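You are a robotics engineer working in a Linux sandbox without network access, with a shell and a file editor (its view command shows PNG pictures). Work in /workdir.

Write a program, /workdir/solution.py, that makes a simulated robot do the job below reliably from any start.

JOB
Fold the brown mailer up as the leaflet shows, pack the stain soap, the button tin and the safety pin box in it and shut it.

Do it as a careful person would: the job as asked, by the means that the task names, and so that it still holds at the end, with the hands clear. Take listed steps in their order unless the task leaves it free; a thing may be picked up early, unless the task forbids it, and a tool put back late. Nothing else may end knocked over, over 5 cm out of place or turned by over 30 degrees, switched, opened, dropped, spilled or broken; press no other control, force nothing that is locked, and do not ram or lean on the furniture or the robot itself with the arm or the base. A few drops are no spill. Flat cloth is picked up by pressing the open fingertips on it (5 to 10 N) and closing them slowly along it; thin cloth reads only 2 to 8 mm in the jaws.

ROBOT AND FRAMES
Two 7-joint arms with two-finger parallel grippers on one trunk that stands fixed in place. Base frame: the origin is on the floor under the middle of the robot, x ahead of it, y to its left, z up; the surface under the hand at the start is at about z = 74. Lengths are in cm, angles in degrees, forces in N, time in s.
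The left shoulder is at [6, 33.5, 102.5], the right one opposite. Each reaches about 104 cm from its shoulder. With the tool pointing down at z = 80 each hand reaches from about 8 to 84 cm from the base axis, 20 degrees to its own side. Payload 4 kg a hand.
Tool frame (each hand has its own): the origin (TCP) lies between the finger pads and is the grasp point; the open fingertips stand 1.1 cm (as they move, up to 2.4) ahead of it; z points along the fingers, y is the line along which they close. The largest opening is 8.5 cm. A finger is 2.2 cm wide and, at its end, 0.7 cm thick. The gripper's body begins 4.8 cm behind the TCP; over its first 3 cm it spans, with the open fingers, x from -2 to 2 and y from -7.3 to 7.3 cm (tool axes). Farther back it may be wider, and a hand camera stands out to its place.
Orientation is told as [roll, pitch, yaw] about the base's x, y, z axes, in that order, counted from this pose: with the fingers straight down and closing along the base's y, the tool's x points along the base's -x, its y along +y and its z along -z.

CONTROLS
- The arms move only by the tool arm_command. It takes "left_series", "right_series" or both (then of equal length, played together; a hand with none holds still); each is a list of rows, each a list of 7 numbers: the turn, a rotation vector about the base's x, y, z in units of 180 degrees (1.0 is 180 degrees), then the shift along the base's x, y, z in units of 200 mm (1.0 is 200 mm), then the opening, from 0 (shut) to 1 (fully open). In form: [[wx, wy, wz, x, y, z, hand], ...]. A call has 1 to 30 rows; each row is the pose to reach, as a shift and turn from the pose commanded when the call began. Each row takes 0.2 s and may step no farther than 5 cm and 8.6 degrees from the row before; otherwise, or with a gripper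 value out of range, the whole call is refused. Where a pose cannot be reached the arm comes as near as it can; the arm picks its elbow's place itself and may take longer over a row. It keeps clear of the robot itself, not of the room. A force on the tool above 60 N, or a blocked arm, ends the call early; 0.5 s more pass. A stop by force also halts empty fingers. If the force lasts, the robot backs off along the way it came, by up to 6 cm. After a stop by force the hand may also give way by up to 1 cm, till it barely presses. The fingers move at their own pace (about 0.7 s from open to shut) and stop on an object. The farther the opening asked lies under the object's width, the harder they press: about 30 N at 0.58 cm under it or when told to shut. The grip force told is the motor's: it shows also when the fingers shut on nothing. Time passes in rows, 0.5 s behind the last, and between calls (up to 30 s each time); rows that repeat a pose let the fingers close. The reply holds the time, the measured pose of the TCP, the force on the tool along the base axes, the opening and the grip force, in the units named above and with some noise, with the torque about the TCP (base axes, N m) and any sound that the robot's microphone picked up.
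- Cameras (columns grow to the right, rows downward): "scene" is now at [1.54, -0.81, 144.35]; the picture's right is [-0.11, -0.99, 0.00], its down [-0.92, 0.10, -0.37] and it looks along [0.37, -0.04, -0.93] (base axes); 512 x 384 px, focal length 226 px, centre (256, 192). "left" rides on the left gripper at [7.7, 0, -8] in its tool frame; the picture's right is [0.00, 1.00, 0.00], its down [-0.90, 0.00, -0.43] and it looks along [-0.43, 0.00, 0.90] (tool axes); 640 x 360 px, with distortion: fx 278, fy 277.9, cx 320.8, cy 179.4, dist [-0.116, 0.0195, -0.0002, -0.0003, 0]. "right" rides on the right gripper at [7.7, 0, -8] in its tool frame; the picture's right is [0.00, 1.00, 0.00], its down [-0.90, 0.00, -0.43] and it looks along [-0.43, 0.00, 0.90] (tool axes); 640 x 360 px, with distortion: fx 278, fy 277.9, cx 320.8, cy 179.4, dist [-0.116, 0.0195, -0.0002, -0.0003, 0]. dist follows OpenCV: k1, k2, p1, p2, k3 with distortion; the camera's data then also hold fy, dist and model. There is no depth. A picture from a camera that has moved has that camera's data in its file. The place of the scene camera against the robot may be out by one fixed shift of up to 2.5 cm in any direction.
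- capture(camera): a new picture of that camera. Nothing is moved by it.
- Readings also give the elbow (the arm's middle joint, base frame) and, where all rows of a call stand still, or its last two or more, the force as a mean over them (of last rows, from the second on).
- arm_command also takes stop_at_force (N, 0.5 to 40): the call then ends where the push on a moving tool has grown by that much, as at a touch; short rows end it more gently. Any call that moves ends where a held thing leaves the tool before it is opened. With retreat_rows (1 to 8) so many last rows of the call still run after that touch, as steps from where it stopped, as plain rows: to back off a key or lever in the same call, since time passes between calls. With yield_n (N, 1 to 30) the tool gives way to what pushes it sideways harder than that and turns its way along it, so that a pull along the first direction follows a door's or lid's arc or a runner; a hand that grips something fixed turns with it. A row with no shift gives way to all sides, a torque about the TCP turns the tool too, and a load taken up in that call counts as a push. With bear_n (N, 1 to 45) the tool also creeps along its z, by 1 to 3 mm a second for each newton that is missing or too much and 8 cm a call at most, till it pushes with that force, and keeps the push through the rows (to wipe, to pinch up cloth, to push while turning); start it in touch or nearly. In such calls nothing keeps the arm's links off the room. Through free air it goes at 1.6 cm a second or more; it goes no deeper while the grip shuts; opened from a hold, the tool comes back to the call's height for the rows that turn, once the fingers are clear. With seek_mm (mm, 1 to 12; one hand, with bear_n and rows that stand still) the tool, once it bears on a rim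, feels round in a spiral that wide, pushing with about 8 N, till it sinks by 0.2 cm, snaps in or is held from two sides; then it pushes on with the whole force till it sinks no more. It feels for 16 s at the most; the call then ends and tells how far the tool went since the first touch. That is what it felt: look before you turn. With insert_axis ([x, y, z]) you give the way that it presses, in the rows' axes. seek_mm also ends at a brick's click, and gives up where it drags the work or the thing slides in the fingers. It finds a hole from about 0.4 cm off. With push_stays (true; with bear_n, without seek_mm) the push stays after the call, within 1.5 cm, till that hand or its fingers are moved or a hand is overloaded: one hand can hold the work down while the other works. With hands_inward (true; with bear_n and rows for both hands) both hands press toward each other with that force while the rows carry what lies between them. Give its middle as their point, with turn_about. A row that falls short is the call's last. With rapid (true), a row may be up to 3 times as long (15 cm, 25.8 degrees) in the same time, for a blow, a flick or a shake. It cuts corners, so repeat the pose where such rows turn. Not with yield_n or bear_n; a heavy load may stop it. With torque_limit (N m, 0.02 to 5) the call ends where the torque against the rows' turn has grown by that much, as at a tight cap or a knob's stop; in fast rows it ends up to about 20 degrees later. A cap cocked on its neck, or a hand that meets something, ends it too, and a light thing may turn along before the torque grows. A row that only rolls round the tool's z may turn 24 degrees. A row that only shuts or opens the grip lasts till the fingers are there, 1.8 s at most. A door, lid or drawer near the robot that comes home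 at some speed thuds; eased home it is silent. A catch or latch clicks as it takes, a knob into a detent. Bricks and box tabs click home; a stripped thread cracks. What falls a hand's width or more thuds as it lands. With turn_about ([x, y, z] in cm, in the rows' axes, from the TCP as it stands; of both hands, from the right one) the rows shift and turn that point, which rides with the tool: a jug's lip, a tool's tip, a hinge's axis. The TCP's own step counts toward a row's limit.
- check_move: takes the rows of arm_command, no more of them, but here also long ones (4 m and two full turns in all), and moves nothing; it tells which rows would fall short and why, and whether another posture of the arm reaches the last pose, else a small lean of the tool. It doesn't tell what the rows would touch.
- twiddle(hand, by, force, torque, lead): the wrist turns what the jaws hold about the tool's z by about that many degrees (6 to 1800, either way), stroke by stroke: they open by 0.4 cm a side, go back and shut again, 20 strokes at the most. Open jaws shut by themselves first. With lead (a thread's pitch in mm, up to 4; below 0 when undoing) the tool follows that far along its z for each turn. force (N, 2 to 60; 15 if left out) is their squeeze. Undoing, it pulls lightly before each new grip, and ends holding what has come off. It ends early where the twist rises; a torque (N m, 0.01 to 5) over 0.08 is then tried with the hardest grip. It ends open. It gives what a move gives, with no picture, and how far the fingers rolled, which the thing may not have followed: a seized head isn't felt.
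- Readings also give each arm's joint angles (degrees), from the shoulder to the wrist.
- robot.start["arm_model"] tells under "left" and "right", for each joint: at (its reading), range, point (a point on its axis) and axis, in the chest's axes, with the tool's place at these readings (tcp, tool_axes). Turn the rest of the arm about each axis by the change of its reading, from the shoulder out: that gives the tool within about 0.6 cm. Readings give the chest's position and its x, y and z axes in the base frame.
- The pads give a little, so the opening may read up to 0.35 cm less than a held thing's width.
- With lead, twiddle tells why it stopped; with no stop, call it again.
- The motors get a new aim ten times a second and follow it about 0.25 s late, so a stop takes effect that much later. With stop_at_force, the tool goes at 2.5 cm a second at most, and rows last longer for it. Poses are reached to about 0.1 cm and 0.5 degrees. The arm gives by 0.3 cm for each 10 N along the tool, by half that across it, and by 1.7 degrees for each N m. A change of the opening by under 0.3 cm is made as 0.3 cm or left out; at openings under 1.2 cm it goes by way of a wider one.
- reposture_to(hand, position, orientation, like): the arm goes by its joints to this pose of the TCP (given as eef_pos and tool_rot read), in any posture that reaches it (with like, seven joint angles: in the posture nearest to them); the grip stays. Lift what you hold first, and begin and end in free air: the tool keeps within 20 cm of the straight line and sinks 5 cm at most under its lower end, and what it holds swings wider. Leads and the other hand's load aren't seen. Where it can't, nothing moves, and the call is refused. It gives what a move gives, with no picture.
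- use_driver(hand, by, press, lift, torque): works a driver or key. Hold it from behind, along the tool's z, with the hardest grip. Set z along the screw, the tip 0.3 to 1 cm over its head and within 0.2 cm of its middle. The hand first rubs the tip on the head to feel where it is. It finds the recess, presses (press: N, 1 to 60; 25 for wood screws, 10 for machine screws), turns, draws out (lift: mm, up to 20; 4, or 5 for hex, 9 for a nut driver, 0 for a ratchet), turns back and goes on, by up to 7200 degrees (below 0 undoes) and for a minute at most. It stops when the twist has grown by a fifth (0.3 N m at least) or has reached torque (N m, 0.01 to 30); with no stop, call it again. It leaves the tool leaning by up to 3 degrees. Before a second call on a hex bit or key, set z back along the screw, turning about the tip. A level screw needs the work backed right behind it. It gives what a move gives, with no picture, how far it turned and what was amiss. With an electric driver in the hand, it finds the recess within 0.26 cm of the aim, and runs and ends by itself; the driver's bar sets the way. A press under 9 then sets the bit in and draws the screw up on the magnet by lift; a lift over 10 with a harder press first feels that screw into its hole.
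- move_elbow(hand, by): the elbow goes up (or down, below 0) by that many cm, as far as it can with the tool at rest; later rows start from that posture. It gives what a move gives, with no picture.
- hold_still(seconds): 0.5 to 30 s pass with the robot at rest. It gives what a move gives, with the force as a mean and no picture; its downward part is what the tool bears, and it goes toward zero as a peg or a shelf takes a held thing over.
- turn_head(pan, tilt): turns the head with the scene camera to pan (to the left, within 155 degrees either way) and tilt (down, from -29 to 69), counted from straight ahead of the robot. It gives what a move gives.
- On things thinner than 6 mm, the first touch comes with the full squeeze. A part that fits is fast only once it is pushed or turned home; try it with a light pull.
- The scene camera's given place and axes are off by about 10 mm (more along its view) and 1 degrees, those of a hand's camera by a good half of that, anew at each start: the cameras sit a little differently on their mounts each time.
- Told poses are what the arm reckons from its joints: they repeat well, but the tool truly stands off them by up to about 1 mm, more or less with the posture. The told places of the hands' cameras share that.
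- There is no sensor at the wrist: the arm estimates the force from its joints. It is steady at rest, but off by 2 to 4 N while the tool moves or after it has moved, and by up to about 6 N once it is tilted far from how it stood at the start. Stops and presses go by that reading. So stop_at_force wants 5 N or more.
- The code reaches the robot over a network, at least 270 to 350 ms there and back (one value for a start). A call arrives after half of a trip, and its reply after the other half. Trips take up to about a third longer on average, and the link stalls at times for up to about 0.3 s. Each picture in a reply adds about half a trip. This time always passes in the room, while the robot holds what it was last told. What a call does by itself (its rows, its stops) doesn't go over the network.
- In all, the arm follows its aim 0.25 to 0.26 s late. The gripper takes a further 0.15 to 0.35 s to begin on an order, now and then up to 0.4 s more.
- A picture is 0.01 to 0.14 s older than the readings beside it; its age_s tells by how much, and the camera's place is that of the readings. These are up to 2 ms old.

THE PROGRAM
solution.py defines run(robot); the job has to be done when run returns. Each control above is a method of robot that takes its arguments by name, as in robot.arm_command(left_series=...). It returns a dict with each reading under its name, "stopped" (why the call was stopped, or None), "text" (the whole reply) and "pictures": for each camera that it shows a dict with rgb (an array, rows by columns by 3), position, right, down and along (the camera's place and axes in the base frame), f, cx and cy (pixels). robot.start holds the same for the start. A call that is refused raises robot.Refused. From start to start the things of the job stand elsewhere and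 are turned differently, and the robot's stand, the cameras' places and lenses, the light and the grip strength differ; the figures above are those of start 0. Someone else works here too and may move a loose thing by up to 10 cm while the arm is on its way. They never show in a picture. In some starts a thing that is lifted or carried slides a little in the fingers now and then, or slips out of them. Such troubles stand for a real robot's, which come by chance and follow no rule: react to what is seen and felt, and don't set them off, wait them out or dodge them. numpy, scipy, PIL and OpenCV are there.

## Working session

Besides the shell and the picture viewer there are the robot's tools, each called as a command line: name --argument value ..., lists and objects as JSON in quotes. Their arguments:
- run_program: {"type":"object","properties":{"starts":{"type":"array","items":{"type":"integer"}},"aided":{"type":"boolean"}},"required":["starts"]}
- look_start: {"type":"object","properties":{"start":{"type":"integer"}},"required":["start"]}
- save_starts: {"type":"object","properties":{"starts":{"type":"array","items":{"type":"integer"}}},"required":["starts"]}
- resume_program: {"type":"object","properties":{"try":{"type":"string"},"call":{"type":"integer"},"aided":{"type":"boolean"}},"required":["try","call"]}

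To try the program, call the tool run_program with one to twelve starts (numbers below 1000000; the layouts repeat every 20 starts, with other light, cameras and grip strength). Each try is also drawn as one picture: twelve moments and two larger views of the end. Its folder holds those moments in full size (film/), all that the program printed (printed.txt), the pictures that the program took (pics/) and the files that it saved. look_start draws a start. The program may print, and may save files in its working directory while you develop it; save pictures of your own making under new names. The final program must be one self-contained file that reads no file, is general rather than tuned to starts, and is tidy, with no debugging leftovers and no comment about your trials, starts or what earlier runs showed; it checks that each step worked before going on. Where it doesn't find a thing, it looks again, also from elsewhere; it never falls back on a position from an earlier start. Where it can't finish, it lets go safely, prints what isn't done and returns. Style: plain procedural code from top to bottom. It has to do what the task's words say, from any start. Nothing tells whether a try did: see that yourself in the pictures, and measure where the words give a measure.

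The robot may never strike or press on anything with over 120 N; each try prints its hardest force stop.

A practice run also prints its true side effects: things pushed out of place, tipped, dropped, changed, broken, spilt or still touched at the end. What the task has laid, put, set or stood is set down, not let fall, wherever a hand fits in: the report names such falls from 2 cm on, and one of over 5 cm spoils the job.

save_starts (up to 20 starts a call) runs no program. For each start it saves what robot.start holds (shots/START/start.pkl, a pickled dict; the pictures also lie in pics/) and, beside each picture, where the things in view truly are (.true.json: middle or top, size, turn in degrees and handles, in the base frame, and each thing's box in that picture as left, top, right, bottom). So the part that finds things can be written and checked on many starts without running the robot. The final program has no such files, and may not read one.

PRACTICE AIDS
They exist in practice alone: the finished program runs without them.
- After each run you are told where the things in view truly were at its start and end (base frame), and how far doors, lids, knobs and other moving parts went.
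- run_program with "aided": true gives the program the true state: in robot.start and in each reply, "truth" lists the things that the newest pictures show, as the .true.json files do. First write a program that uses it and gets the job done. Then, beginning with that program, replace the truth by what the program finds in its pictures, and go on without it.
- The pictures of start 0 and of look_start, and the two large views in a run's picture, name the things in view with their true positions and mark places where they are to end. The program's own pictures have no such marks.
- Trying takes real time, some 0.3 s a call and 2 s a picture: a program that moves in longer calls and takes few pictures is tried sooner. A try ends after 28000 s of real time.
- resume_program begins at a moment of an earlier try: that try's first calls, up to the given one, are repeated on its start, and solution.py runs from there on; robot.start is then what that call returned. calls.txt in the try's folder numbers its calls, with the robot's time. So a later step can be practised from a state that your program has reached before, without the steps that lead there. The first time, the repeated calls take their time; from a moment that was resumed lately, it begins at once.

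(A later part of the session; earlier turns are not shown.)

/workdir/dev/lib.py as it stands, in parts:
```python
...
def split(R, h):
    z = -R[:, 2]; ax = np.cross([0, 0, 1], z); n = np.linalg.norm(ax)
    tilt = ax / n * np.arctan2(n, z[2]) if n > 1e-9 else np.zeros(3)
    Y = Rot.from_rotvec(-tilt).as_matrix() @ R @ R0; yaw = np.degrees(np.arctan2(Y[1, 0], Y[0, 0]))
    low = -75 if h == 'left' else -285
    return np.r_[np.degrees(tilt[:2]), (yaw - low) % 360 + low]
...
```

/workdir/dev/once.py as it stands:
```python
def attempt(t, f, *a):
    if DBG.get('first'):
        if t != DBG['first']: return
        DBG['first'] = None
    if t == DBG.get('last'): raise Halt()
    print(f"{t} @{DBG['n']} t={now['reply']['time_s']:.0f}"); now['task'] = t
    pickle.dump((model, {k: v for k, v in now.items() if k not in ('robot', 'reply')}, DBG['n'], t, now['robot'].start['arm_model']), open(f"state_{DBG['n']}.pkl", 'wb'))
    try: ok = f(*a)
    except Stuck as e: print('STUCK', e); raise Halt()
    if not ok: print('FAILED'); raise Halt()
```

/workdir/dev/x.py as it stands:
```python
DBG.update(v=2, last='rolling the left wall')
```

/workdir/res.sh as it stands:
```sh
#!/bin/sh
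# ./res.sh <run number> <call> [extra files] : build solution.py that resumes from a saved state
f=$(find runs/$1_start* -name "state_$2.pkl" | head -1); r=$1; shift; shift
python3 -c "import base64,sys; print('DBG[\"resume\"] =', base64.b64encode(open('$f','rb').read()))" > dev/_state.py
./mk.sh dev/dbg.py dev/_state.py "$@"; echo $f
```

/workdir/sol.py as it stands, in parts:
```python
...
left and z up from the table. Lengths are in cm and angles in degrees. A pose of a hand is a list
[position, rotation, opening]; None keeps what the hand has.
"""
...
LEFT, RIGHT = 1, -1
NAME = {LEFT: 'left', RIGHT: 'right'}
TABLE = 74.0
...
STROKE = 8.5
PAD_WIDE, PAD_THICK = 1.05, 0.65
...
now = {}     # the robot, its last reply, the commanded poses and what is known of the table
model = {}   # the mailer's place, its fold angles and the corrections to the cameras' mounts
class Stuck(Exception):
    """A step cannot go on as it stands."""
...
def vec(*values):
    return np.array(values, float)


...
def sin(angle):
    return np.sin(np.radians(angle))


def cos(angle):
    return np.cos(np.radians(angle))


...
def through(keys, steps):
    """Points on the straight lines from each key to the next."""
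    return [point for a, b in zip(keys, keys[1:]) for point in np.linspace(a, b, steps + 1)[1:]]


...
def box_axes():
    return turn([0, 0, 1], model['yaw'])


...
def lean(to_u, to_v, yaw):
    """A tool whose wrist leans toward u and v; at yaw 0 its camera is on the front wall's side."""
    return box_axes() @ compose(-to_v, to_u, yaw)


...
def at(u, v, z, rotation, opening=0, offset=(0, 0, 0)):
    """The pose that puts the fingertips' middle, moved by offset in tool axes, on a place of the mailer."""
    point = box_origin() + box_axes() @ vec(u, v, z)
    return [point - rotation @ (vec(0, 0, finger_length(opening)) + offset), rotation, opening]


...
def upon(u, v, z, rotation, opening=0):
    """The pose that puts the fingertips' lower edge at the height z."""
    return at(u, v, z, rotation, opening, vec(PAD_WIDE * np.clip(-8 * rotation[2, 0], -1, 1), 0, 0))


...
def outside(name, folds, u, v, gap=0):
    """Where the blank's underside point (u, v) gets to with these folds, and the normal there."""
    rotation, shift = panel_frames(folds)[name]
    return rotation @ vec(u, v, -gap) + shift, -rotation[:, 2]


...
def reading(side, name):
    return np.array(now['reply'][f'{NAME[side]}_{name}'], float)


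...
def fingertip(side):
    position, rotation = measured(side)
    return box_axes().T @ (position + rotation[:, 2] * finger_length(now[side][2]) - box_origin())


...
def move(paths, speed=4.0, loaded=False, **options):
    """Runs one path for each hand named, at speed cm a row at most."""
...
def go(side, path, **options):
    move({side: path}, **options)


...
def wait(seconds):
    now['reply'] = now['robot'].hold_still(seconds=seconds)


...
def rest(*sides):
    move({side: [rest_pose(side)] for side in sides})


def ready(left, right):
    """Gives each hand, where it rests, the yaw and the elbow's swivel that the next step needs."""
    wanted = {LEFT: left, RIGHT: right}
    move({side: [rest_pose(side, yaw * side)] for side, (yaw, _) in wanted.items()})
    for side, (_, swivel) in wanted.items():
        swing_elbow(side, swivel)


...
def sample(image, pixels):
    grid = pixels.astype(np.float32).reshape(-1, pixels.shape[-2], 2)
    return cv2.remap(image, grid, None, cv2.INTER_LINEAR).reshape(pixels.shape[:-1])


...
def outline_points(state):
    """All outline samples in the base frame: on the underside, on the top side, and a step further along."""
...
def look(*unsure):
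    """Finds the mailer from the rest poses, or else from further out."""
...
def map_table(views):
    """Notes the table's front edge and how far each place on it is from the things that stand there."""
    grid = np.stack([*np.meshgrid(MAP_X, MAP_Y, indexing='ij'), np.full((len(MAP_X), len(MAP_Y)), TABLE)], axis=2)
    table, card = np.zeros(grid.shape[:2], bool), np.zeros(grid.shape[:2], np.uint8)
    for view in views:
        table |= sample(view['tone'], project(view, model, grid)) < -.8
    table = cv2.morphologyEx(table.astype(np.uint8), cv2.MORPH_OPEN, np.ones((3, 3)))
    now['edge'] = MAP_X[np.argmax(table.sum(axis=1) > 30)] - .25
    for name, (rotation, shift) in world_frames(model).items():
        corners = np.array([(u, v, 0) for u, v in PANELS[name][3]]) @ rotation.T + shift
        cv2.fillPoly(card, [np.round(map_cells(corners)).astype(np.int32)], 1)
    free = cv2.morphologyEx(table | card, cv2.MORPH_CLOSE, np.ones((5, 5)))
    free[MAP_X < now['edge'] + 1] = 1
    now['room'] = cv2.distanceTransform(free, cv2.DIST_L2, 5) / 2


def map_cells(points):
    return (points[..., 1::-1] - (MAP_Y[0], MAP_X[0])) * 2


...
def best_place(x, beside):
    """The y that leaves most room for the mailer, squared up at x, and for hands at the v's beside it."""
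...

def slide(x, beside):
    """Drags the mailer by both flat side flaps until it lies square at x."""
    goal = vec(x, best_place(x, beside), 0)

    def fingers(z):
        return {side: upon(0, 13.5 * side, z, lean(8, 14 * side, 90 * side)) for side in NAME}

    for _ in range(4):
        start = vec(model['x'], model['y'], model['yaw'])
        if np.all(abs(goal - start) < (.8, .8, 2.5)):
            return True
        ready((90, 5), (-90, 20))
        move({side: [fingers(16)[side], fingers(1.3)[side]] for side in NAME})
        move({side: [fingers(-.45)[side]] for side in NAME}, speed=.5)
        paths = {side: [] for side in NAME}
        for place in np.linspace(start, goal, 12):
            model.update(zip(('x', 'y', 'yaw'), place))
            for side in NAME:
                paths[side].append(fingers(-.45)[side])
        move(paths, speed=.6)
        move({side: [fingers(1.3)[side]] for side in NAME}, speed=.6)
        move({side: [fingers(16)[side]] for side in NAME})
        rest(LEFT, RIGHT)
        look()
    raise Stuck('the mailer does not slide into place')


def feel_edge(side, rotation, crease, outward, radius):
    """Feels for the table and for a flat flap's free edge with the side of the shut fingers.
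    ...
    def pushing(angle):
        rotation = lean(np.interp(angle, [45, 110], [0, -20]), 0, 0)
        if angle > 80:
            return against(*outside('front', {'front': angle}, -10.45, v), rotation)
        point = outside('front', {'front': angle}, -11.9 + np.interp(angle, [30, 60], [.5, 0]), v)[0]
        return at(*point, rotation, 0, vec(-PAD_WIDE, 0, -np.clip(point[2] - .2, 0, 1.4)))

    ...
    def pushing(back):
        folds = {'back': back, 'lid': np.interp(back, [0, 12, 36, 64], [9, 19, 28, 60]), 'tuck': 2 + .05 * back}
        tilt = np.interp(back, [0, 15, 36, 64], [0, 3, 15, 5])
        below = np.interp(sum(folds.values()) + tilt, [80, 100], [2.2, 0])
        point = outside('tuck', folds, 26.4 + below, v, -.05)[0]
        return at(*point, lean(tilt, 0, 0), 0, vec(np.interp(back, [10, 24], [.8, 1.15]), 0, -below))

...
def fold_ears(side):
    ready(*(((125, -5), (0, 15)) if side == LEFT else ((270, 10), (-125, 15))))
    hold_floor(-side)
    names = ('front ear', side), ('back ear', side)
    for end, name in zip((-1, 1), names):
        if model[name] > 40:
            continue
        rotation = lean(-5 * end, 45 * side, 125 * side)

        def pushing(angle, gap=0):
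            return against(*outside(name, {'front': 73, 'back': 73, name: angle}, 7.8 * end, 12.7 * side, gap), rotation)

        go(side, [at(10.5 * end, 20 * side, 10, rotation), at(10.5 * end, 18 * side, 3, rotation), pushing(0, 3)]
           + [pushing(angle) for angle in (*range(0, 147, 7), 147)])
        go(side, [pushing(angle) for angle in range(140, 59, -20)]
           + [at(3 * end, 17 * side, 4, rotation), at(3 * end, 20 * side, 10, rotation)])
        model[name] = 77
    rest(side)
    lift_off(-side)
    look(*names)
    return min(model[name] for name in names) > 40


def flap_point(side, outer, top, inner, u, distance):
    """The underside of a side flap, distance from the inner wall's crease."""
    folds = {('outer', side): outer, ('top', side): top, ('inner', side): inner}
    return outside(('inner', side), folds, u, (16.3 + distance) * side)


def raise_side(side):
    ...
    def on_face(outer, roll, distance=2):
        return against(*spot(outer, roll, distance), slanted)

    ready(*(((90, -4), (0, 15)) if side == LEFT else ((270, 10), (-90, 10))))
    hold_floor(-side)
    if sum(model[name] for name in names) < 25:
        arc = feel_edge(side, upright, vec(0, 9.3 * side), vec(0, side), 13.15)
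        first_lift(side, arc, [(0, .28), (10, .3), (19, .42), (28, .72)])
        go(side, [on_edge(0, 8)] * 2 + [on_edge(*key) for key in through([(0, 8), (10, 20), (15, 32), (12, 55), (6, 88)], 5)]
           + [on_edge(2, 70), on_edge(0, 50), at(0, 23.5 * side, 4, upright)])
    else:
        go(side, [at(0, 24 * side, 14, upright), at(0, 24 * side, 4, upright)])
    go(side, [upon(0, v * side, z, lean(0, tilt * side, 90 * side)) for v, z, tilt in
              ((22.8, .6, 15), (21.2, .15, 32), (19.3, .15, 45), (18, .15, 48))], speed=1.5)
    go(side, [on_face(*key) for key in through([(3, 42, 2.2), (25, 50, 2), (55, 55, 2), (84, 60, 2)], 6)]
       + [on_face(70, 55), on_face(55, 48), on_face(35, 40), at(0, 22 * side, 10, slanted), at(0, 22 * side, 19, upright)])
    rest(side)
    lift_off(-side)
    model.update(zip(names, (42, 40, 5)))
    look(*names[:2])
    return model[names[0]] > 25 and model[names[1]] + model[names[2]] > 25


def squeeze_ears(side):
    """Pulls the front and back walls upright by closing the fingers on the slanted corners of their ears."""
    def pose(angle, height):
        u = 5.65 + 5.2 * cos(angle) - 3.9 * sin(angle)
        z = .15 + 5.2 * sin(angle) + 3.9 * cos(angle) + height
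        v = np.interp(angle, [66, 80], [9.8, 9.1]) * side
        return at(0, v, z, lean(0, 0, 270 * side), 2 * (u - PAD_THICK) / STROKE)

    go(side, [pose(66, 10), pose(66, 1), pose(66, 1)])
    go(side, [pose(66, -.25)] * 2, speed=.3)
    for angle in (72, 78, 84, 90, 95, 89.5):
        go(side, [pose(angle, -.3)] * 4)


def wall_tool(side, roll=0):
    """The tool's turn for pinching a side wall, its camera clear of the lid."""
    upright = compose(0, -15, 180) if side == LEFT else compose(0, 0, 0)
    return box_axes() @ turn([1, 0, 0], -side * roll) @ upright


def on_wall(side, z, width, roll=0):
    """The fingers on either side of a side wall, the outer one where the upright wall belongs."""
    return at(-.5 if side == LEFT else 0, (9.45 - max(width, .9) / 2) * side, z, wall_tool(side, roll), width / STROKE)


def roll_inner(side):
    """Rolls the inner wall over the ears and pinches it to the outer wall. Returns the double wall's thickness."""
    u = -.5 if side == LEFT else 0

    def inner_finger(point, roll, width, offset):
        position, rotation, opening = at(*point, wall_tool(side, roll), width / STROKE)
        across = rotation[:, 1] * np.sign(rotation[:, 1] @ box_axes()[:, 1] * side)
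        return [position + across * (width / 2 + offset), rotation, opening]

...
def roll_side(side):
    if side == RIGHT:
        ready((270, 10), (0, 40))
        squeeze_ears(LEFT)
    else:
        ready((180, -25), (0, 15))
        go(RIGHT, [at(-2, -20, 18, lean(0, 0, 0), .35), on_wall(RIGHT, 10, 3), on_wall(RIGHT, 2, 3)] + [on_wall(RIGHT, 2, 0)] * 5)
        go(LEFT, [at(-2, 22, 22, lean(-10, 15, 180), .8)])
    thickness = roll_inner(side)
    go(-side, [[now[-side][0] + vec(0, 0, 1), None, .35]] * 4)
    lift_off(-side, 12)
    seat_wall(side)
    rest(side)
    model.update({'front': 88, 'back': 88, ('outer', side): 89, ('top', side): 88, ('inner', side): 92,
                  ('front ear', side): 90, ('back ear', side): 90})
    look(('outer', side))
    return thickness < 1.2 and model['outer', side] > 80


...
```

resume_program --try "069_start2" --call 310 --aided true

```text
start 2: the program ran to its end; ended at 941 s after 67 calls; force stops 0; side effects: none; picture: runs/070_start2/film.png
truly, at the start (base frame, cm): brown mailer middle [46.0, 11.9, 74.1], turned -116.0 degrees; stain soap middle [47.5, -25.9, 75.7], turned -120.0 degrees; brown mailer inside top [46.4, 11.7, 74.3], turned -116.0 degrees; button tin middle [40.1, -20.8, 75.7], turned -124.0 degrees; safety pin box middle [54.6, -30.7, 75.7], turned -129.0 degrees; goods board middle [47.5, -25.9, 74.4], turned -124.0 degrees; brown mailer back wall middle [53.9, 8.0, 74.1], turned to -0.0 degrees (shut 90.0, open 0.0); brown mailer left back ear middle [58.9, 18.4, 74.1], turned to 0.0 degrees (shut 90.0, open 0.0); brown mailer lid middle [61.7, 4.2, 74.1], turned to -0.0 degrees (shut 90.0, open 0.0); brown mailer left outer wall middle [51.6, 23.1, 74.1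], turned to -0.0 degrees (shut 90.0, open 0.0); brown mailer left lid wing middle [66.4, 13.6, 74.1], turned to 0.0 degrees (shut 90.0, open 0.0); brown mailer right back ear middle [48.7, -2.2, 74.1], turned to 0.0 degrees (shut 90.0, open 0.0); brown mailer left wall top middle [53.1, 26.2, 74.1], turned to 0.0 degrees (shut 90.0, open 0.0); brown mailer front wall middle [38.2, 15.8, 74.1], turned to 0.0 degrees (shut 90.0, open 0.0); brown mailer right outer wall middle [40.5, 0.7, 74.1], turned to -0.0 degrees (shut 90.0, open 0.0); brown mailer right lid wing middle [57.0, -5.3, 74.1], turned to 0.0 degrees (shut 90.0, open 0.0)
truly, at the end (base frame, cm): brown mailer middle [43.9, 20.2, 74.1], turned -92.0 degrees; stain soap middle [47.5, -25.9, 75.7], turned -120.0 degrees; brown mailer inside top [44.3, 20.1, 74.3], turned -92.0 degrees; button tin middle [40.1, -20.8, 75.7], turned -124.0 degrees; safety pin box middle [54.6, -30.7, 75.7], turned -129.0 degrees; brown mailer left inner wall middle [44.5, 36.4, 80.9], turned to 1.2 degrees (shut 90.0, open 0.0); brown mailer left lid wing middle [54.6, 30.3, 84.8], turned to -0.4 degrees (shut 90.0, open 0.0); brown mailer left wall top middle [44.4, 35.0, 77.8], turned to 34.0 degrees (shut 90.0, open 0.0); brown mailer left front ear middle [39.8, 29.8, 77.8], turned to 78.4 degrees (shut 90.0, open 0.0); brown mailer left back ear middle [48.3, 29.3, 77.7], turned to 83.3 degrees (shut 90.0, open 0.0); brown mailer left outer wall middle [44.3, 32.2, 75.8], turned to 31.4 degrees (shut 90.0, open 0.0); brown mailer right inner wall middle [43.2, 2.9, 78.9], turned to 0.5 degrees (shut 90.0, open 0.0); brown mailer lid middle [54.2, 19.8, 84.8], turned to -17.4 degrees (shut 90.0, open 0.0); brown mailer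 tuck flap middle [58.7, 19.6, 91.8], turned to 1.0 degrees (shut 90.0, open 0.0); brown mailer right lid wing middle [53.8, 9.2, 84.8], turned to 0.1 degrees (shut 90.0, open 0.0); brown mailer right wall top middle [43.3, 4.5, 75.9], turned to 47.8 degrees (shut 90.0, open 0.0)
truly, parts that move: brown mailer back wall turns from 90 (shut) to 0 (open) degrees: -0 at the start, -0 to 138.1 on the way, 74.2 at the end; brown mailer left back ear turns from 90 (shut) to 0 (open) degrees: 0 at the start, -6.6 to 159 on the way, 83.3 at the end; brown mailer lid turns from 90 (shut) to 0 (open) degrees: -0 at the start, -36.5 to 26.6 on the way, -17.4 at the end; brown mailer left outer wall turns from 90 (shut) to 0 (open) degrees: -0 at the start, -0.1 to 34 on the way, 31.4 at the end; brown mailer left lid wing turns from 90 (shut) to 0 (open) degrees: 0 at the start, -0.4 to 0 on the way, -0.4 at the end; brown mailer right back ear turns from 90 (shut) to 0 (open) degrees: 0 at the start, -6.6 to 146 on the way, 74.6 at the end; brown mailer left wall top turns from 90 (shut) to 0 (open) degrees: 0 at the start, 0 to 43.1 on the way, 34 at the end; brown mailer front wall turns from 90 (shut) to 0 (open) degrees: 0 at the start, 0 to 135.5 on the way, 69.9 at the end
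03  9.75  7.96]F[ 0 -1  1] F=64 B=70 L=-17 lfe=79 lbe=84 lo=34 lt=34 li=1 rt=34 ri=1 box[-0.1  0.1]-1
    317 l[0.06 9.8  6.46]F[0 0 5]  box[-0.1  0.1]-1
    319 l[0.04 9.58 6.58]F[0 0 6] F=71 B=77 lfe=82 lbe=87 box[-0.1  0.1]-1
    321 l[0.02 9.2  6.21]F[1 1 5] F=78 B=83 lfe=86 lbe=93 box[-0.1  0.1]-1
    323 l[0.08 9.12 5.82]F[0 1 8] F=83 B=88 lfe=87 lbe=94 box[-0.1  0.1]-1
    325 l[0.19 9.02 5.51]F[1 0 9] B=90 T=1 lfe=86 lbe=95 box[-0.1  0.1]-1
    327 l[0.21 9.06 5.12]F[ 1  1 10] F=85 B=92 lfe=85 lbe=93 box[-0.1  0.1]-1
    329 l[0.09 9.08 5.33]F[2 1 6] F=82 B=89 box[-0.1  0.1]-1
    331 r[  0.13 -21.33   6.44]F[ 0 -2  0] ro=13 box[-0.1  0.1]-1
    333 l[0.12 9.07 5.39]F[2 1 6] r[ -0.02 -14.22   6.48]F[ 2 -1 -2] rfe=74 rbe=75 ro=18 rt=35 box[-0.1  0.1]-1
    335 l[0.18 9.07 5.48]F[1 1 9] r[  0.03 -10.85   6.12]F[ 1 -5  2] rbe=77 ro=28 rt=95 ri=6 box[-0.1  0.1]-1
    337 r[-0.01 -8.43  5.4 ]F[1 0 0] F=70 B=78 lfe=79 lbe=84 lo=32 rbe=75 ro=18 rt=56 ri=2 box[0.1 5.5]-1
    339 r[ 0.03 -7.31  4.32]F[ 1 -1 -1] B=77 ro=19 rt=55 box[0.1 6.2]-1
    341 r[-0.06 -7.29  3.5 ]F[2 0 1]  box[0.  6.3]-2
    343 r[ 0.01 -7.53  2.99]F[ 2 -2  1] rt=56 box[0.1 6.4]-2
    345 r[-0.01 -8.24  2.39]F[ 0 -1  0] ro=21 rt=57 box[0.1 6.5]-2
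    347 r[ 0.   -7.85  1.09]F[ 1 -2  2] ro=12 rt=73 ri=3 box[0.1 6.9]-2
    349 r[ 0.05 -8.2   1.19]F[ 1 -1  3] rt=75 box[0.  6.5]-1
    351 r[ 0.02 -8.68  1.33]F[1 0 2] rt=76 ri=1 box[-0.1  6.3]-1
    353 r[-0.02 -8.96  1.44]F[ 0 -1  1]  box[-0.2  6.3]-1
    355 r[-0.03 -8.97  1.49]F[0 0 0] rt=77 box[-0.2  6.6]-1
    357 r[ 0.04 -7.94  1.29]F[ 0 -1  1] B=74 ro=13 rt=67 box[0.1 7.5]-1
    359 l[-0.01  9.13  6.13]F[0 0 0]  box[0.1 7.5]-1
    360 l[-0.09  9.12 18.18]F[1 0 0] 
    361 l[-0.01 21.96 19.85]F[0 0 1] 
    363 r[-1.47 -8.86  8.08]F[ 1 -1  0] rt=55 box[0.1 7.6]-1
    365 r[-1.49 -8.91  5.48]F[1 0 2] ro=12 rt=48 ri=0 box[0.1 7.6]-1
    366 r[ -2.97 -14.04  19.97]F[ 1 -1  0] 
    367 r[  0.   -21.96  19.72]F[ 1 -1  0] 
    370 l[-8.   19.08 27.05]F[1 0 0] r[ -8.03 -19.01  27.01]F[ 2 -1 -1] 
    373 l[ 0.05 21.96 20.96]F[1 0 0] r[  0.03 -22.    21.03]F[ 1 -1  0] 
    374 l[-3.95 19.98 26.99]F[2 0 0] r[ -4.02 -20.01  27.  ]F[0 0 1] 
    377 l[ 0.02 21.99 21.  ]F[2 0 0] r[  0.03 -21.99  20.98]F[ 1 -1 -1] 
  [377] 43.6 12.6 -1.5 err -0.31 -7.57 0.5 sh0.19 F=70(88) B=74(88) L=-17 lfe=78 lbe=83 lo=31 lt=34 rt=48(88) ri=0(92) | F88 B88 L-14 lfe77 lbe80 lo34 lt30 li6 rfe90 rbe90 ro89 rt88 ri92
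STUCK the mailer is not to be seen
end @377 t=940
```

```bash
cd /workdir; head -8 runs/070_start2/printed.txt | cut -c1-200; ls runs/070_start2/pics | grep png | tr '\n' ' '; python3 - <<'E'
import cv2,glob,numpy as np
fs=sorted(glob.glob('runs/070_start2/pics/*scene.png'))
fs=[f for f in fs if '/000_' not in f][7:13]
ims=[cv2.putText(cv2.resize(cv2.imread(f)[90:220,150:340],None,fx=3.2,fy=3.2,interpolation=cv2.INTER_CUBIC),f[-13:-10],(5,20),0,.7,(0,0,255),2) for f in fs]
cv2.imwrite('v/m.png',np.vstack([np.hstack(ims[:3]),np.hstack(ims[3:])]))
E
```

```text
rolling the right wall @310 t=836
    311 l[ 0.01 21.96 21.06]F[ 2 -1 -2] r[ -0.03 -21.97  21.04]F[ 0 -1  1] 
    315 l[-0.03  9.75  7.96]F[ 0 -1  1] F=64 B=70 L=-17 lfe=79 lbe=84 lo=34 lt=34 li=1 rt=34 ri=1 box[-0.1  0.1]-1
    317 l[0.06 9.8  6.46]F[0 0 5]  box[-0.1  0.1]-1
    319 l[0.04 9.58 6.58]F[0 0 6] F=71 B=77 lfe=82 lbe=87 box[-0.1  0.1]-1
    321 l[0.02 9.2  6.21]F[1 1 5] F=78 B=83 lfe=86 lbe=93 box[-0.1  0.1]-1
    323 l[0.08 9.12 5.82]F[0 1 8] F=83 B=88 lfe=87 lbe=94 box[-0.1  0.1]-1
    325 l[0.19 9.02 5.51]F[1 0 9] B=90 T=1 lfe=86 lbe=95 box[-0.1  0.1]-1
361_right.png 366_scene.png 368_scene.png 370_scene.png 372_scene.png 374_scene.png 376_scene.png 378_scene.png 380_scene.png 382_scene.png 384_scene.png 386_scene.png 388_scene.png 390_scene.png 392_scene.png 394_scene.png 396_scene.png 398_scene.png 400_scene.png 402_scene.png 404_scene.png 406_scene.png 408_scene.png 410_scene.png 414_scene.png 416_scene.png 419_left.png 420_right.png 422_left.png 423_right.png 426_left.png 427_right.png 
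```

View /workdir/v/m.png

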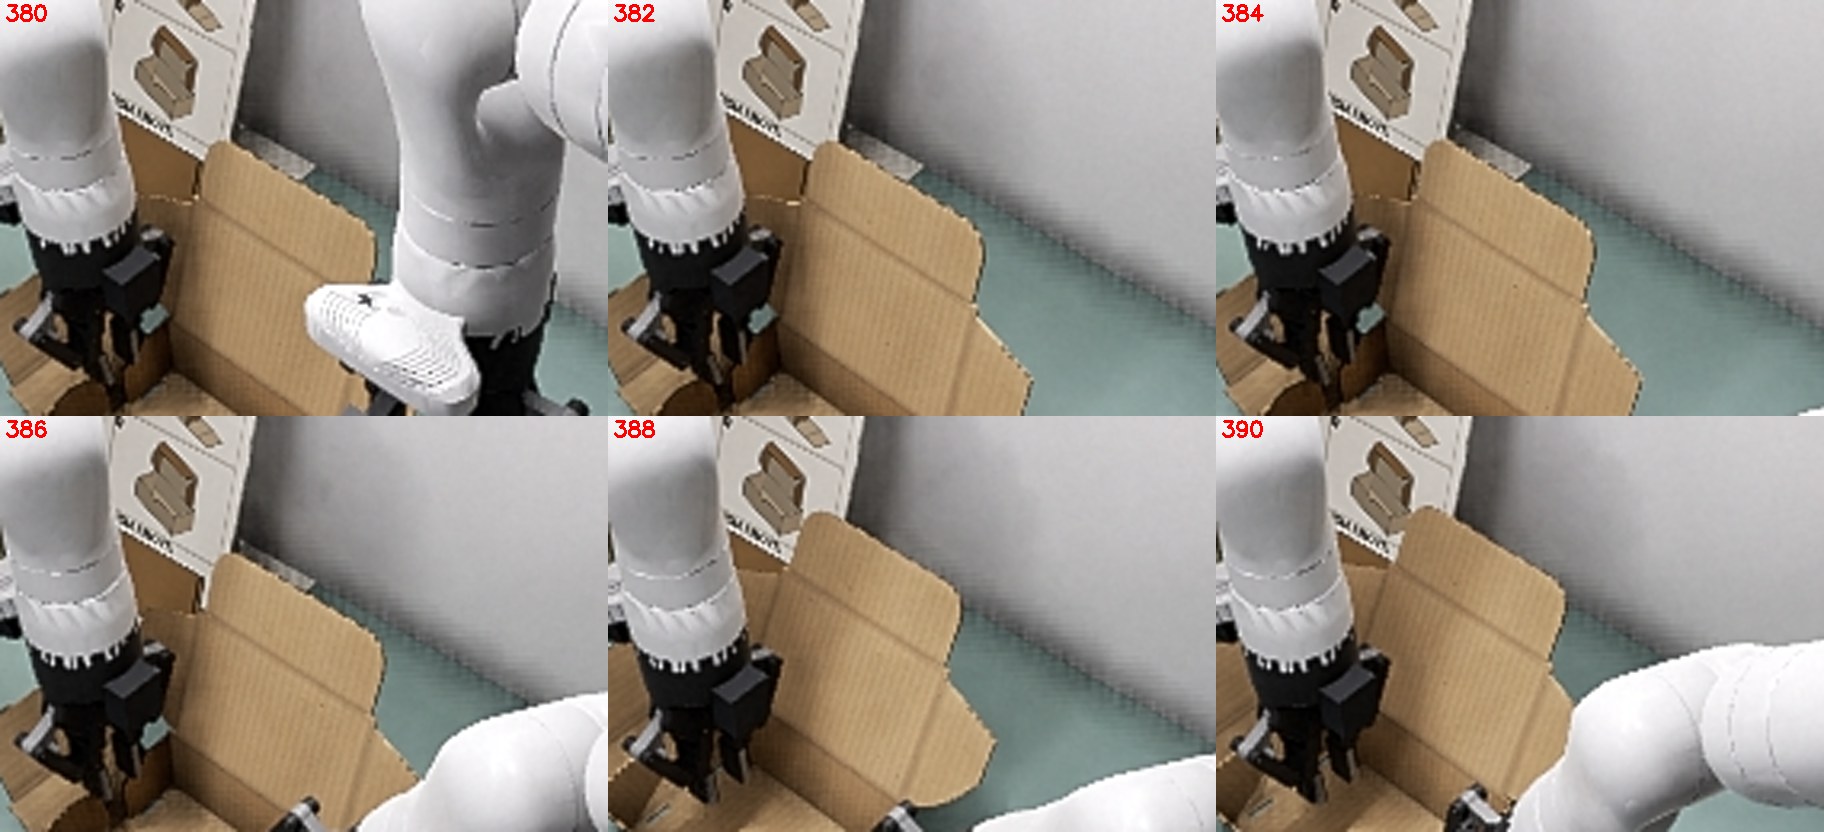

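```bash
cd /workdir; cat > dev/sc.py <<'E'
"""python3 dev/sc.py run x y z radius_cm pic.. : crops of scene pictures round a point"""
import sys,glob,json,cv2,numpy as np
R=glob.glob(f'/workdir/runs/{sys.argv[1]}*')[0]; P=np.array(sys.argv[2:5],float); rad=float(sys.argv[5]); ims=[]
j=json.load(open(R+'/pics/000_scene.json'))
for a in sys.argv[6:]:
    for f in sorted(glob.glob(f'{R}/{a}*.png') if '/' in a else glob.glob(f'{R}/pics/{a}*.png')):
        im=cv2.imread(f); k=im.shape[1]/512; d=P-j['position']; z=d@j['along']; c=np.array([j['cx']+j['f']*(d@j['right'])/z,j['cy']+j['f']*(d@j['down'])/z])*k; r=j['f']*rad/z*k; s=190/r
        ims.append(cv2.putText(cv2.warpAffine(im,np.array([[s,0,190-s*c[0]],[0,s,150-s*c[1]]]),(380,300),flags=cv2.INTER_CUBIC),f.split('/')[-1][:7],(5,20),0,.6,(0,0,255),2))
n=min(4,len(ims)); ims+=[ims[0]*0]*(-len(ims)%n)
cv2.imwrite('/workdir/v/m.png',np.vstack([np.hstack(ims[i:i+n]) for i in range(0,len(ims),n)]))
E
python3 dev/sc.py 070 43 3 79 22 366 380 382 384 386 388 390 392
```

```text
Traceback (most recent call last):
  File "/workdir/dev/sc.py", line 4, in <module>
    j=json.load(open(R+'/pics/000_scene.json'))
                ~~~~^^^^^^^^^^^^^^^^^^^^^^^^^^
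FileNotFoundError: [Errno 2] No such file or directory: '/workdir/runs/070_start2/pics/000_scene.json'
```

View /workdir/v/m.png

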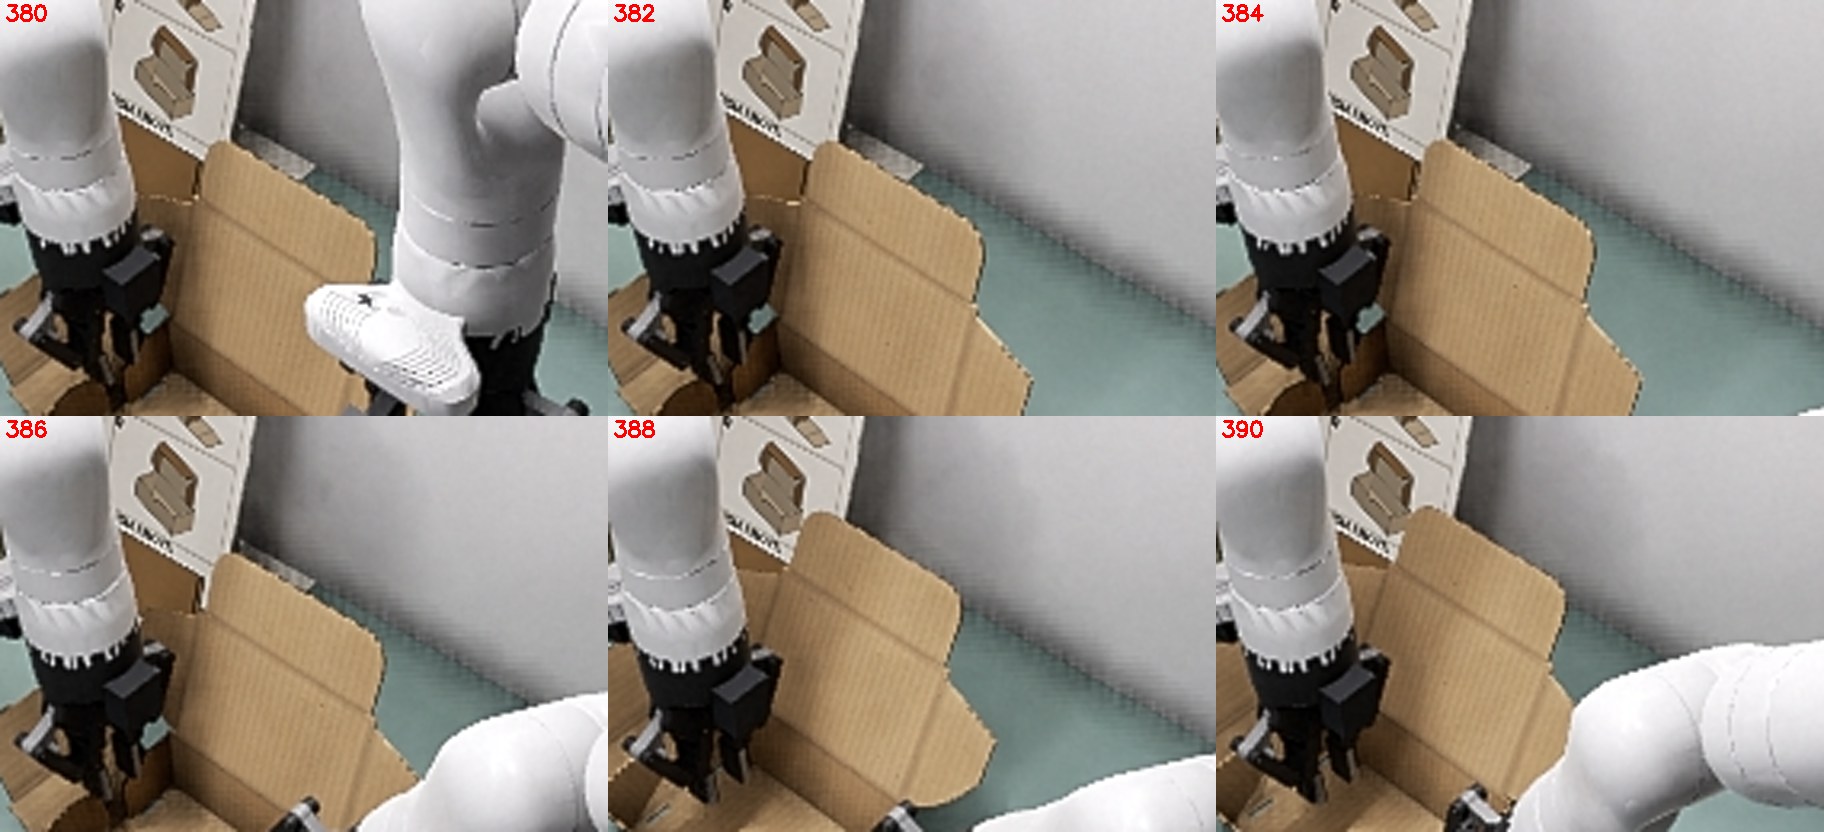

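```bash
cd /workdir; sed -i "s#j=json.load(open(R+'/pics/000_scene.json'))#j=json.load(open((glob.glob(R+'/pics/*scene.json')+glob.glob('/workdir/runs/*_'+R.split('_')[-1]+'/pics/000_scene.json'))[0]))#" dev/sc.py; python3 dev/sc.py 070 43 3 79 22 366 380 382 384 386 388 390 392 && echo ok
```

```text
ok
```

View /workdir/v/m.png

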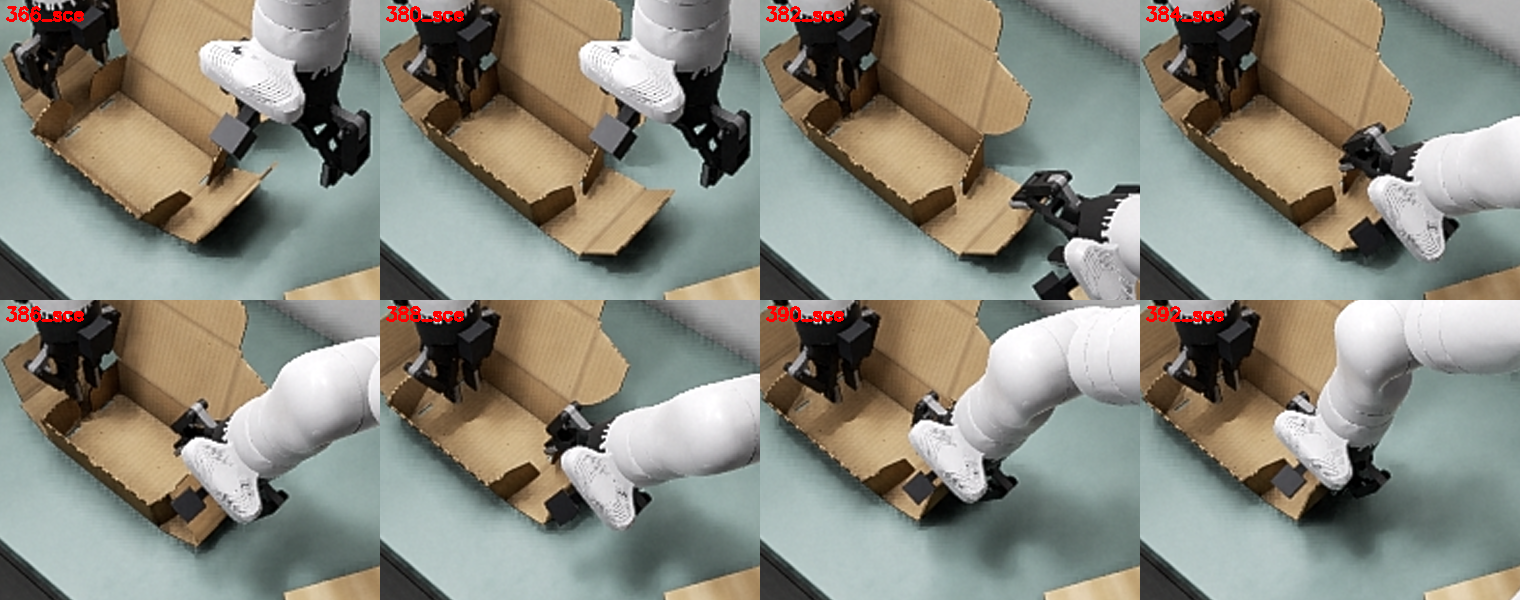

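```bash
cd /workdir; cut -c1-175 runs/047*/printed.txt | sed 's/tilt0//; s/box\[[^|]*|/|/' | sed -n '5,34p'; cut -c1-150 runs/055*/printed.txt | sed 's/box\[.*//' | grep -n "Rfe\|Rbe\|Ro=" | head -20
```

```text
rel 0.0 27.3 [] [0.6, 39.8, 1.2, 76.2, None, 67.2, 65.2] [ -0.01 -22.94   3.08] [ 4. -1.  1.]
up 0.0 23.7 [] [81.9, 57.0, 3.7, 85.8, 85.5, 67.1, 64.4] [-0.06 -7.35  9.07] [ 3. -2.  1.]
rel 0.0 27.7 [] [None, None, 1.4, 76.3, None, 67.1, 64.4] [  0.02 -21.99  18.02] [ 1. -2. -2.]
edge 0.010003609715496964 23.674875127234724
one 0.0 24.2 [] [11.0, 20.7, 15.0, 78.3, None, 67.1, 63.7] [-0.02 21.63  5.83] [4. 4. 0.]
down 0.0 27.0 [] [0.0, 7.0, 0.9, 78.3, None, 67.1, 63.7] [ 0.   24.31  0.11] [ 1. -1.  2.]
two 0.0 24.1 [] [7.0, 80.0, 11.6, 78.3, 73.5, 67.1, 63.7] [-0.01 16.22  6.44] [-2.  2.  0.]
rel 0.0 26.9 [] [0.7, 40.7, 1.3, 78.3, None, 67.1, 63.7] [ 0.04 23.02  3.19] [-0. -3.  5.]
up 0.0 24.1 [] [82.0, 58.0, 3.5, 85.9, 85.3, 67.1, 62.6] [0.   7.33 9.13] [1. 2. 1.]
rel 0.0 27.5 [] [40.1, None, 1.4, 78.6, 73.8, 67.1, 62.6] [ 0.01 22.02 18.04] [ 0. -1.  0.]
free: F=67 B=63 LID=-3 Lt=41 Li=1 Rfe=76 Rbe=77 Ro=38 Rt=40 Ri=1 | L[ 0.02 21.98 17.99] F[ 0. -1.  1.] R[-0.97 -5.79 14.93] F[ 1. -0. -4.]
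touch: F=68 B=63 LID=-3 Lfe=78 Lbe=73 Lo=40 Lt=41 Li=1 Rt=40 Ri=1 | L[0.11 9.82 6.43] F[ 1. -1.  7.] R[  0.01 -19.98  20.06] F[ 3. -0. -1.]
stop: F=89 B=88 LID=-4 Lfe=85 Lbe=81 Lo=33 Lt=41 Li=1 Ri=1 | L[0.11 9.1  4.97] F[-0. -2.  9.] R[  0.01 -19.98  20.07] F[ 2. -0. -1.]
eased 2.31: F=85 B=83 LID=-4 Lfe=85 Lbe=81 Lo=33 Lt=41 Li=1 Ri=1 | L[0.13 9.13 5.3 ] F[-1. -2.  6.] R[  0.01 -19.98  20.06] F[ 2. -0. -1.]
by 7.1 0.1 [] [30.2, 39.9, 1.2, None, None, 85.1, 83.6] [ -0.05 -20.87   6.06] [ 2. -1. -0.]
65 7.13 1.1 [] [79.6, 69.8, 6.0, 87.9, 87.6, None, None] [  0.02 -10.64   6.08] [2. 0. 2.]
(90, 140, 4.5, 2.2) 3.96 1.0 [] [90.0, 94.4, 41.0, 89.6, 89.6, None, None] [-0.06 -7.56  2.96] [1. 0. 1.]
shut 0.92 21.6 [] [89.9, 70.7, 109.4, 89.5, 89.5, None, None] [ 0.09 -9.05  1.38] [ 1. -3. -2.]
open 3.04 0.0 [] [89.7, 77.1, 102.1, 89.5, 89.5, None, None] [-0.03 -7.92  1.39] [ 2. -3. -1.]
press 0.0 24.2 ['heard: click, click'] [90.5, 84.5, 94.8, 91.1, 91.1, 83.7, 83.6] [-1.47 -8.77  6.62] [-1. -6. 18.]
up 0.0 24.6 [] [89.5, 85.7, 93.6, 89.5, 89.5, 86.9, 85.4] [-1.53 -8.9   9.03] [ 2. -1. -0.]
held: F=87 B=86 LID=-4 T=-1 Rfe=90 Rbe=90 Ro=90 Rt=86 Ri=94 | L[ 0.03  8.58 18.09] F[ 0. -1.  2.] R[ 0.03 -8.98  2.  ] F[-0.  1. -1.]
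by 7.0 0.0 [] [29.2, 40.7, 1.2, None, None, 87.1, 85.8] [-0.45 20.91  6.05] [-1. -0.  0.]
65 7.0 0.8 [] [74.0, 80.4, 8.0, None, 87.3, None, None] [-0.49 10.62  6.01] [0. 1. 1.]
(90, 140, 4.5, 2.2) 3.8 2.4 [] [90.4, 99.1, 40.2, None, 90.0, 87.3, None] [-0.47  7.59  2.89] [-0. -0.  3.]
shut 0.92 24.5 [] [90.0, 71.0, 109.2, None, 89.6, 87.2, None] [-0.46  8.99  1.31] [ 0. -1. -1.]
open 3.04 0.8 [] [90.1, 78.8, 100.4, None, 89.7, 87.3, None] [-0.54  7.95  1.4 ] [-0.  2. -1.]
press 0.0 23.8 ['heard: click, click'] [90.3, 91.3, 89.1, None, 89.8, 89.1, 89.0] [-1.36  8.78  6.55] [-3.  0. 28.]
up 0.0 25.1 [] [89.6, 90.2, 89.1, None, None, 89.2, 89.1] [-1.51  8.84  8.99] [-0. -1. -2.]
end: F=89 B=89 LID=-4 T=-1 Lo=90 Lt=90 Li=89 Ro=90 Rt=86 | L[-1.51  8.84  8.99] F[-0. -1. -2.] R[ -2.99 -19.97  16.  ] F[-0. -0. -3.]
15:free: F=67 B=63 LID=-3 Lt=42 Li=1 Rfe=76 Rbe=77 Ro=38 Rt=39 Ri=1 
26:held: F=88 B=87 LID=-4 T=-1 Rfe=90 Rbe=90 Ro=90 Rt=90 Ri=91 
36:end: F=89 B=89 LID=-4 Lo=90 Lt=90 Li=89 Rfe=90 Ro=90 Rt=89 
37:held: F=90 B=89 LID=-4 Lo=90 Lt=90 Rfe=90 Ro=90 Rt=89 Ri=90 
40:on: F=90 B=89 LID=-4 T=-1 Lo=90 Lt=90 Rfe=90 Ro=90 Rt=89 Ri=90 
41:pinch w0.26 f28.8 []: F=90 B=89 LID=-5 Lo=90 Lt=90 Ro=90 Rt=89 Ri=90 
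42:40 w0.33 f28.6 []: F=90 B=89 LID=-3 T=39 Lo=90 Lt=90 Ro=90 Rt=89 Ri=90 
43:90 w0.26 f28.9 []: F=90 B=89 LID=-3 T=90 Lo=90 Lt=90 Rbe=90 Ro=90 Rt=89 Ri=90 
44:120 w0.26 f28.2 []: F=90 B=89 LID=-3 T=119 Lo=90 Lt=90 Rbe=90 Ro=90 Rt=89 Ri=90 Rw=-8 
45:142 w0.26 f28.4 []: F=89 B=89 LID=-2 T=141 Lo=90 Lt=90 Li=89 Ro=90 Rt=89 Ri=90 Rw=-29 
46:off: F=90 B=89 LID=-4 T=72 Lfe=90 Lo=90 Lt=90 Li=89 Ro=90 Rt=89 Ri=90 Rw=-13 
49:Rw: F=90 B=90 LID=-7 T=73 Lfe=90 Lo=90 Lt=90 Li=89 Rbe=90 Ro=90 Rt=89 Ri=90 Rw=148 
50:rel: F=90 B=90 LID=-6 Lo=90 Lt=90 Li=89 Rbe=90 Ro=90 Rt=89 Ri=90 Rw=80 
53:Lw: F=90 B=90 LID=-7 T=72 Lfe=90 Lbe=90 Lo=90 Lt=90 Li=89 Lw=148 Ro=90 Rt=89 Ri=90 
54:rel: F=90 B=89 LID=-6 Lfe=90 Lbe=90 Lo=90 Lt=90 Li=90 Lw=87 Rbe=90 Ro=90 Rt=89 Ri=90 Rw=80 
55:end: F=90 B=89 LID=-6 T=72 Lt=90 Lw=87 Rfe=90 Rbe=90 Ro=90 Rt=89 Ri=90 Rw=80 
```

```bash
cd /workdir
python3 - <<'E'
from dev.ed import *
fn(C,'slide','''
def slide(x, beside):
    """Drags the mailer by both flat side flaps until it lies square at x."""
    goal = vec(x, best_place(x, beside), 0)

    def fingers(z):
        return {side: upon(0, 13.5 * side, z, lean(8, 14 * side, 90 * side)) for side in NAME}

    for _ in range(4):
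        start = vec(model['x'], model['y'], model['yaw'])
        if np.all(abs(goal - start) < (.8, .8, 2.5)):
            return True
        way = best_way(start, goal)
        ready((90, 5), (-90, 20))
        move({side: [fingers(16)[side], fingers(1.3)[side]] for side in NAME})
        move({side: [fingers(-.45)[side]] for side in NAME}, speed=.5)
        paths = {side: [] for side in NAME}
        for place in way:
            model.update(zip(('x', 'y', 'yaw'), place))
            for side in NAME:
                paths[side].append(fingers(-.45)[side])
        move(paths, speed=.6)
        move({side: [fingers(1.3)[side]] for side in NAME}, speed=.6)
        move({side: [fingers(16)[side]] for side in NAME})
        rest(LEFT, RIGHT)
        look()
    return False
''')
s=open(B).read()
s+='''

def best_way(start, goal):
    """Places from start to goal that keep the mailer clearest of the other things on the table."""
    def clearance(way):
        shapes = [outline_points({**model, 'x': x, 'y': y, 'yaw': yaw})[0] for x, y, yaw in way]
        return sum(min(2, sample(now['room'], map_cells(shape[None, shape[:, 2] < TABLE + 8])).min()) for shape in shapes)

    shares = (.5, .5, .5), (1, .5, 0), (1, 0, 0), (1, 1, 0), (0, 1, 0), (0, 0, 1), (0, 1, 1)
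    return max((through([start, start + (goal - start) * share, goal], 6) for share in shares), key=clearance)
'''
open(B,'w').write(s)
sub(B,"now['room'] = cv2.distanceTransform(free, cv2.DIST_L2, 5) / 2","now['room'] = (cv2.distanceTransform(free, cv2.DIST_L2, 5) - cv2.distanceTransform(1 - free, cv2.DIST_L2, 5)) / 2")
sub(C,"{'front': 73, 'back': 73, name: angle}","{'front': 68, 'back': 68, name: angle}")
sub(C,"""(*range(0, 147, 7), 147)])
        go(side, [pushing(angle) for angle in range(140, 59, -20)]
           + [at(3 * end""","""range(0, 162, 7)])
        wait(8)
        go(side, [pushing(angle) for angle in range(150, 69, -20)]
           + [at(3 * end""")
sub(C,"model[name] = 77","model[name] = 85")
sub(C,"(12, 55), (6, 88)], 5)]","(12, 55), (6, 92)], 5)]")
sub(C,"(55, 55, 2), (84, 60, 2)], 6)]","(55, 55, 2), (88, 60, 2)], 6)]")
fn(C,'squeeze_ears','''
def on_ears(side, angle, height):
    """The fingertips on the slanted corners of both ears, for front and back walls that stand at this angle."""
    u = 5.65 + 5.2 * cos(angle) - 3.9 * sin(angle)
    z = .15 + 5.2 * sin(angle) + 3.9 * cos(angle) + height
    v = np.interp(angle, [66, 80], [9.3, 9.0]) * side
    return at(0, v, z, lean(0, 0, 270 * side), 2 * (u - PAD_THICK) / STROKE)


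def squeeze_ears(side, angles):
    """Pulls the front and back walls upright by pressing their ears down."""
    for angle in angles:
        go(side, [on_ears(side, angle, -.3)] * 4, speed=.4)
''')
fn(C,'roll_inner','''
def inner_finger(side, point, roll, width, offset=0):
    """The pose that puts the pad of the finger nearer the middle of the box offset short of this point."""
    position, rotation, opening = at(*point, wall_tool(side, roll), width / STROKE)
    across = rotation[:, 1] * np.sign(rotation[:, 1] @ box_axes()[:, 1] * side)
    return [position + across * (width / 2 + offset), rotation, opening]


def push_side(side, keys):
    """Pushes a raised side flap on with one fingertip."""
    go(side, [inner_finger(side, flap_point(side, outer, fold / 2, fold / 2, WALL_U[side], 4)[0], roll, 7, offset)
              for outer, fold, roll, offset in keys], speed=1)


def roll_inner(side):
    """Rolls the inner wall over the ears and pinches it to the outer wall. Returns the double wall's thickness."""
    def clasping(outer, fold, height):
        inside = flap_point(side, outer, fold / 2, fold / 2, WALL_U[side], 4.5)[0]
        span = outside(('outer', side), {('outer', side): outer}, WALL_U[side], (9.3 + height) * side)[0] - inside
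        return inner_finger(side, inside, np.degrees(np.arctan2(-span[2], span[1] * side)), np.linalg.norm(span))

    push_side(side, [(58, 90, 32, .3), (65, 100, 30, 0)])
    for key in ((75, 108, 3.4), (86, 115, 3), (90, 128, 2.5), (90, 140, 2.2), (90, 160, 2)):
        go(side, [clasping(*key)] * 3, speed=1)
        if reading(side, 'wrist_force')[2] > 16:
            raise Stuck('the inner wall jams')
    for z, width in ((1.1, 3.2), (1.1, 2.4), (1.25, 1.6), (1.4, .85), (1.4, 0)):
        go(side, [on_wall(side, z, width)] * 4)
    for _ in range(3):
        if reading(side, 'gripper_width') < 1.05:
            break
        go(side, [on_wall(side, 1.4, 0, roll) for roll in (6, -6, 6, 0, 0)])
    thickness = float(reading(side, 'gripper_width'))
    go(side, [on_wall(side, 1.4, 3)] * 5)
    return thickness
''')
sub(C,"at(-.5 if side == LEFT else 0, (9.45","at(WALL_U[side], (9.45")
sub(C,"def wall_tool(","WALL_U = {LEFT: -.5, RIGHT: 0}\n\n\ndef wall_tool(")
sub(C,"        squeeze_ears(LEFT)\n","        go(LEFT, [on_ears(LEFT, 66, 10), on_ears(LEFT, 66, 1), on_ears(LEFT, 66, 1)])\n        squeeze_ears(LEFT, (66, 72, 78))\n")
sub(C,"    thickness = roll_inner(side)\n","""    go(side, [inner_finger(side, vec(WALL_U[side], v * side, z), 45, 7, .65) for v, z in ((21, 17), (19, 9))])
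    push_side(side, [(45, 55, 45, .65), (52, 75, 38, .65)])
    if side == RIGHT:
        squeeze_ears(LEFT, (84, 90, 95, 89.5))
    thickness = roll_inner(side)
""")
E
echo "DBG.update(v=0, last='moving the tray')
_a2=attempt
def attempt(t,*a):
    DBG['v']=2 if 'rolling' in t else 0
    _a2(t,*a)" > dev/x.py; ./res.sh 069 236 dev/once.py dev/x.py
```

```text
runs/069_start2/state_236.pkl
```

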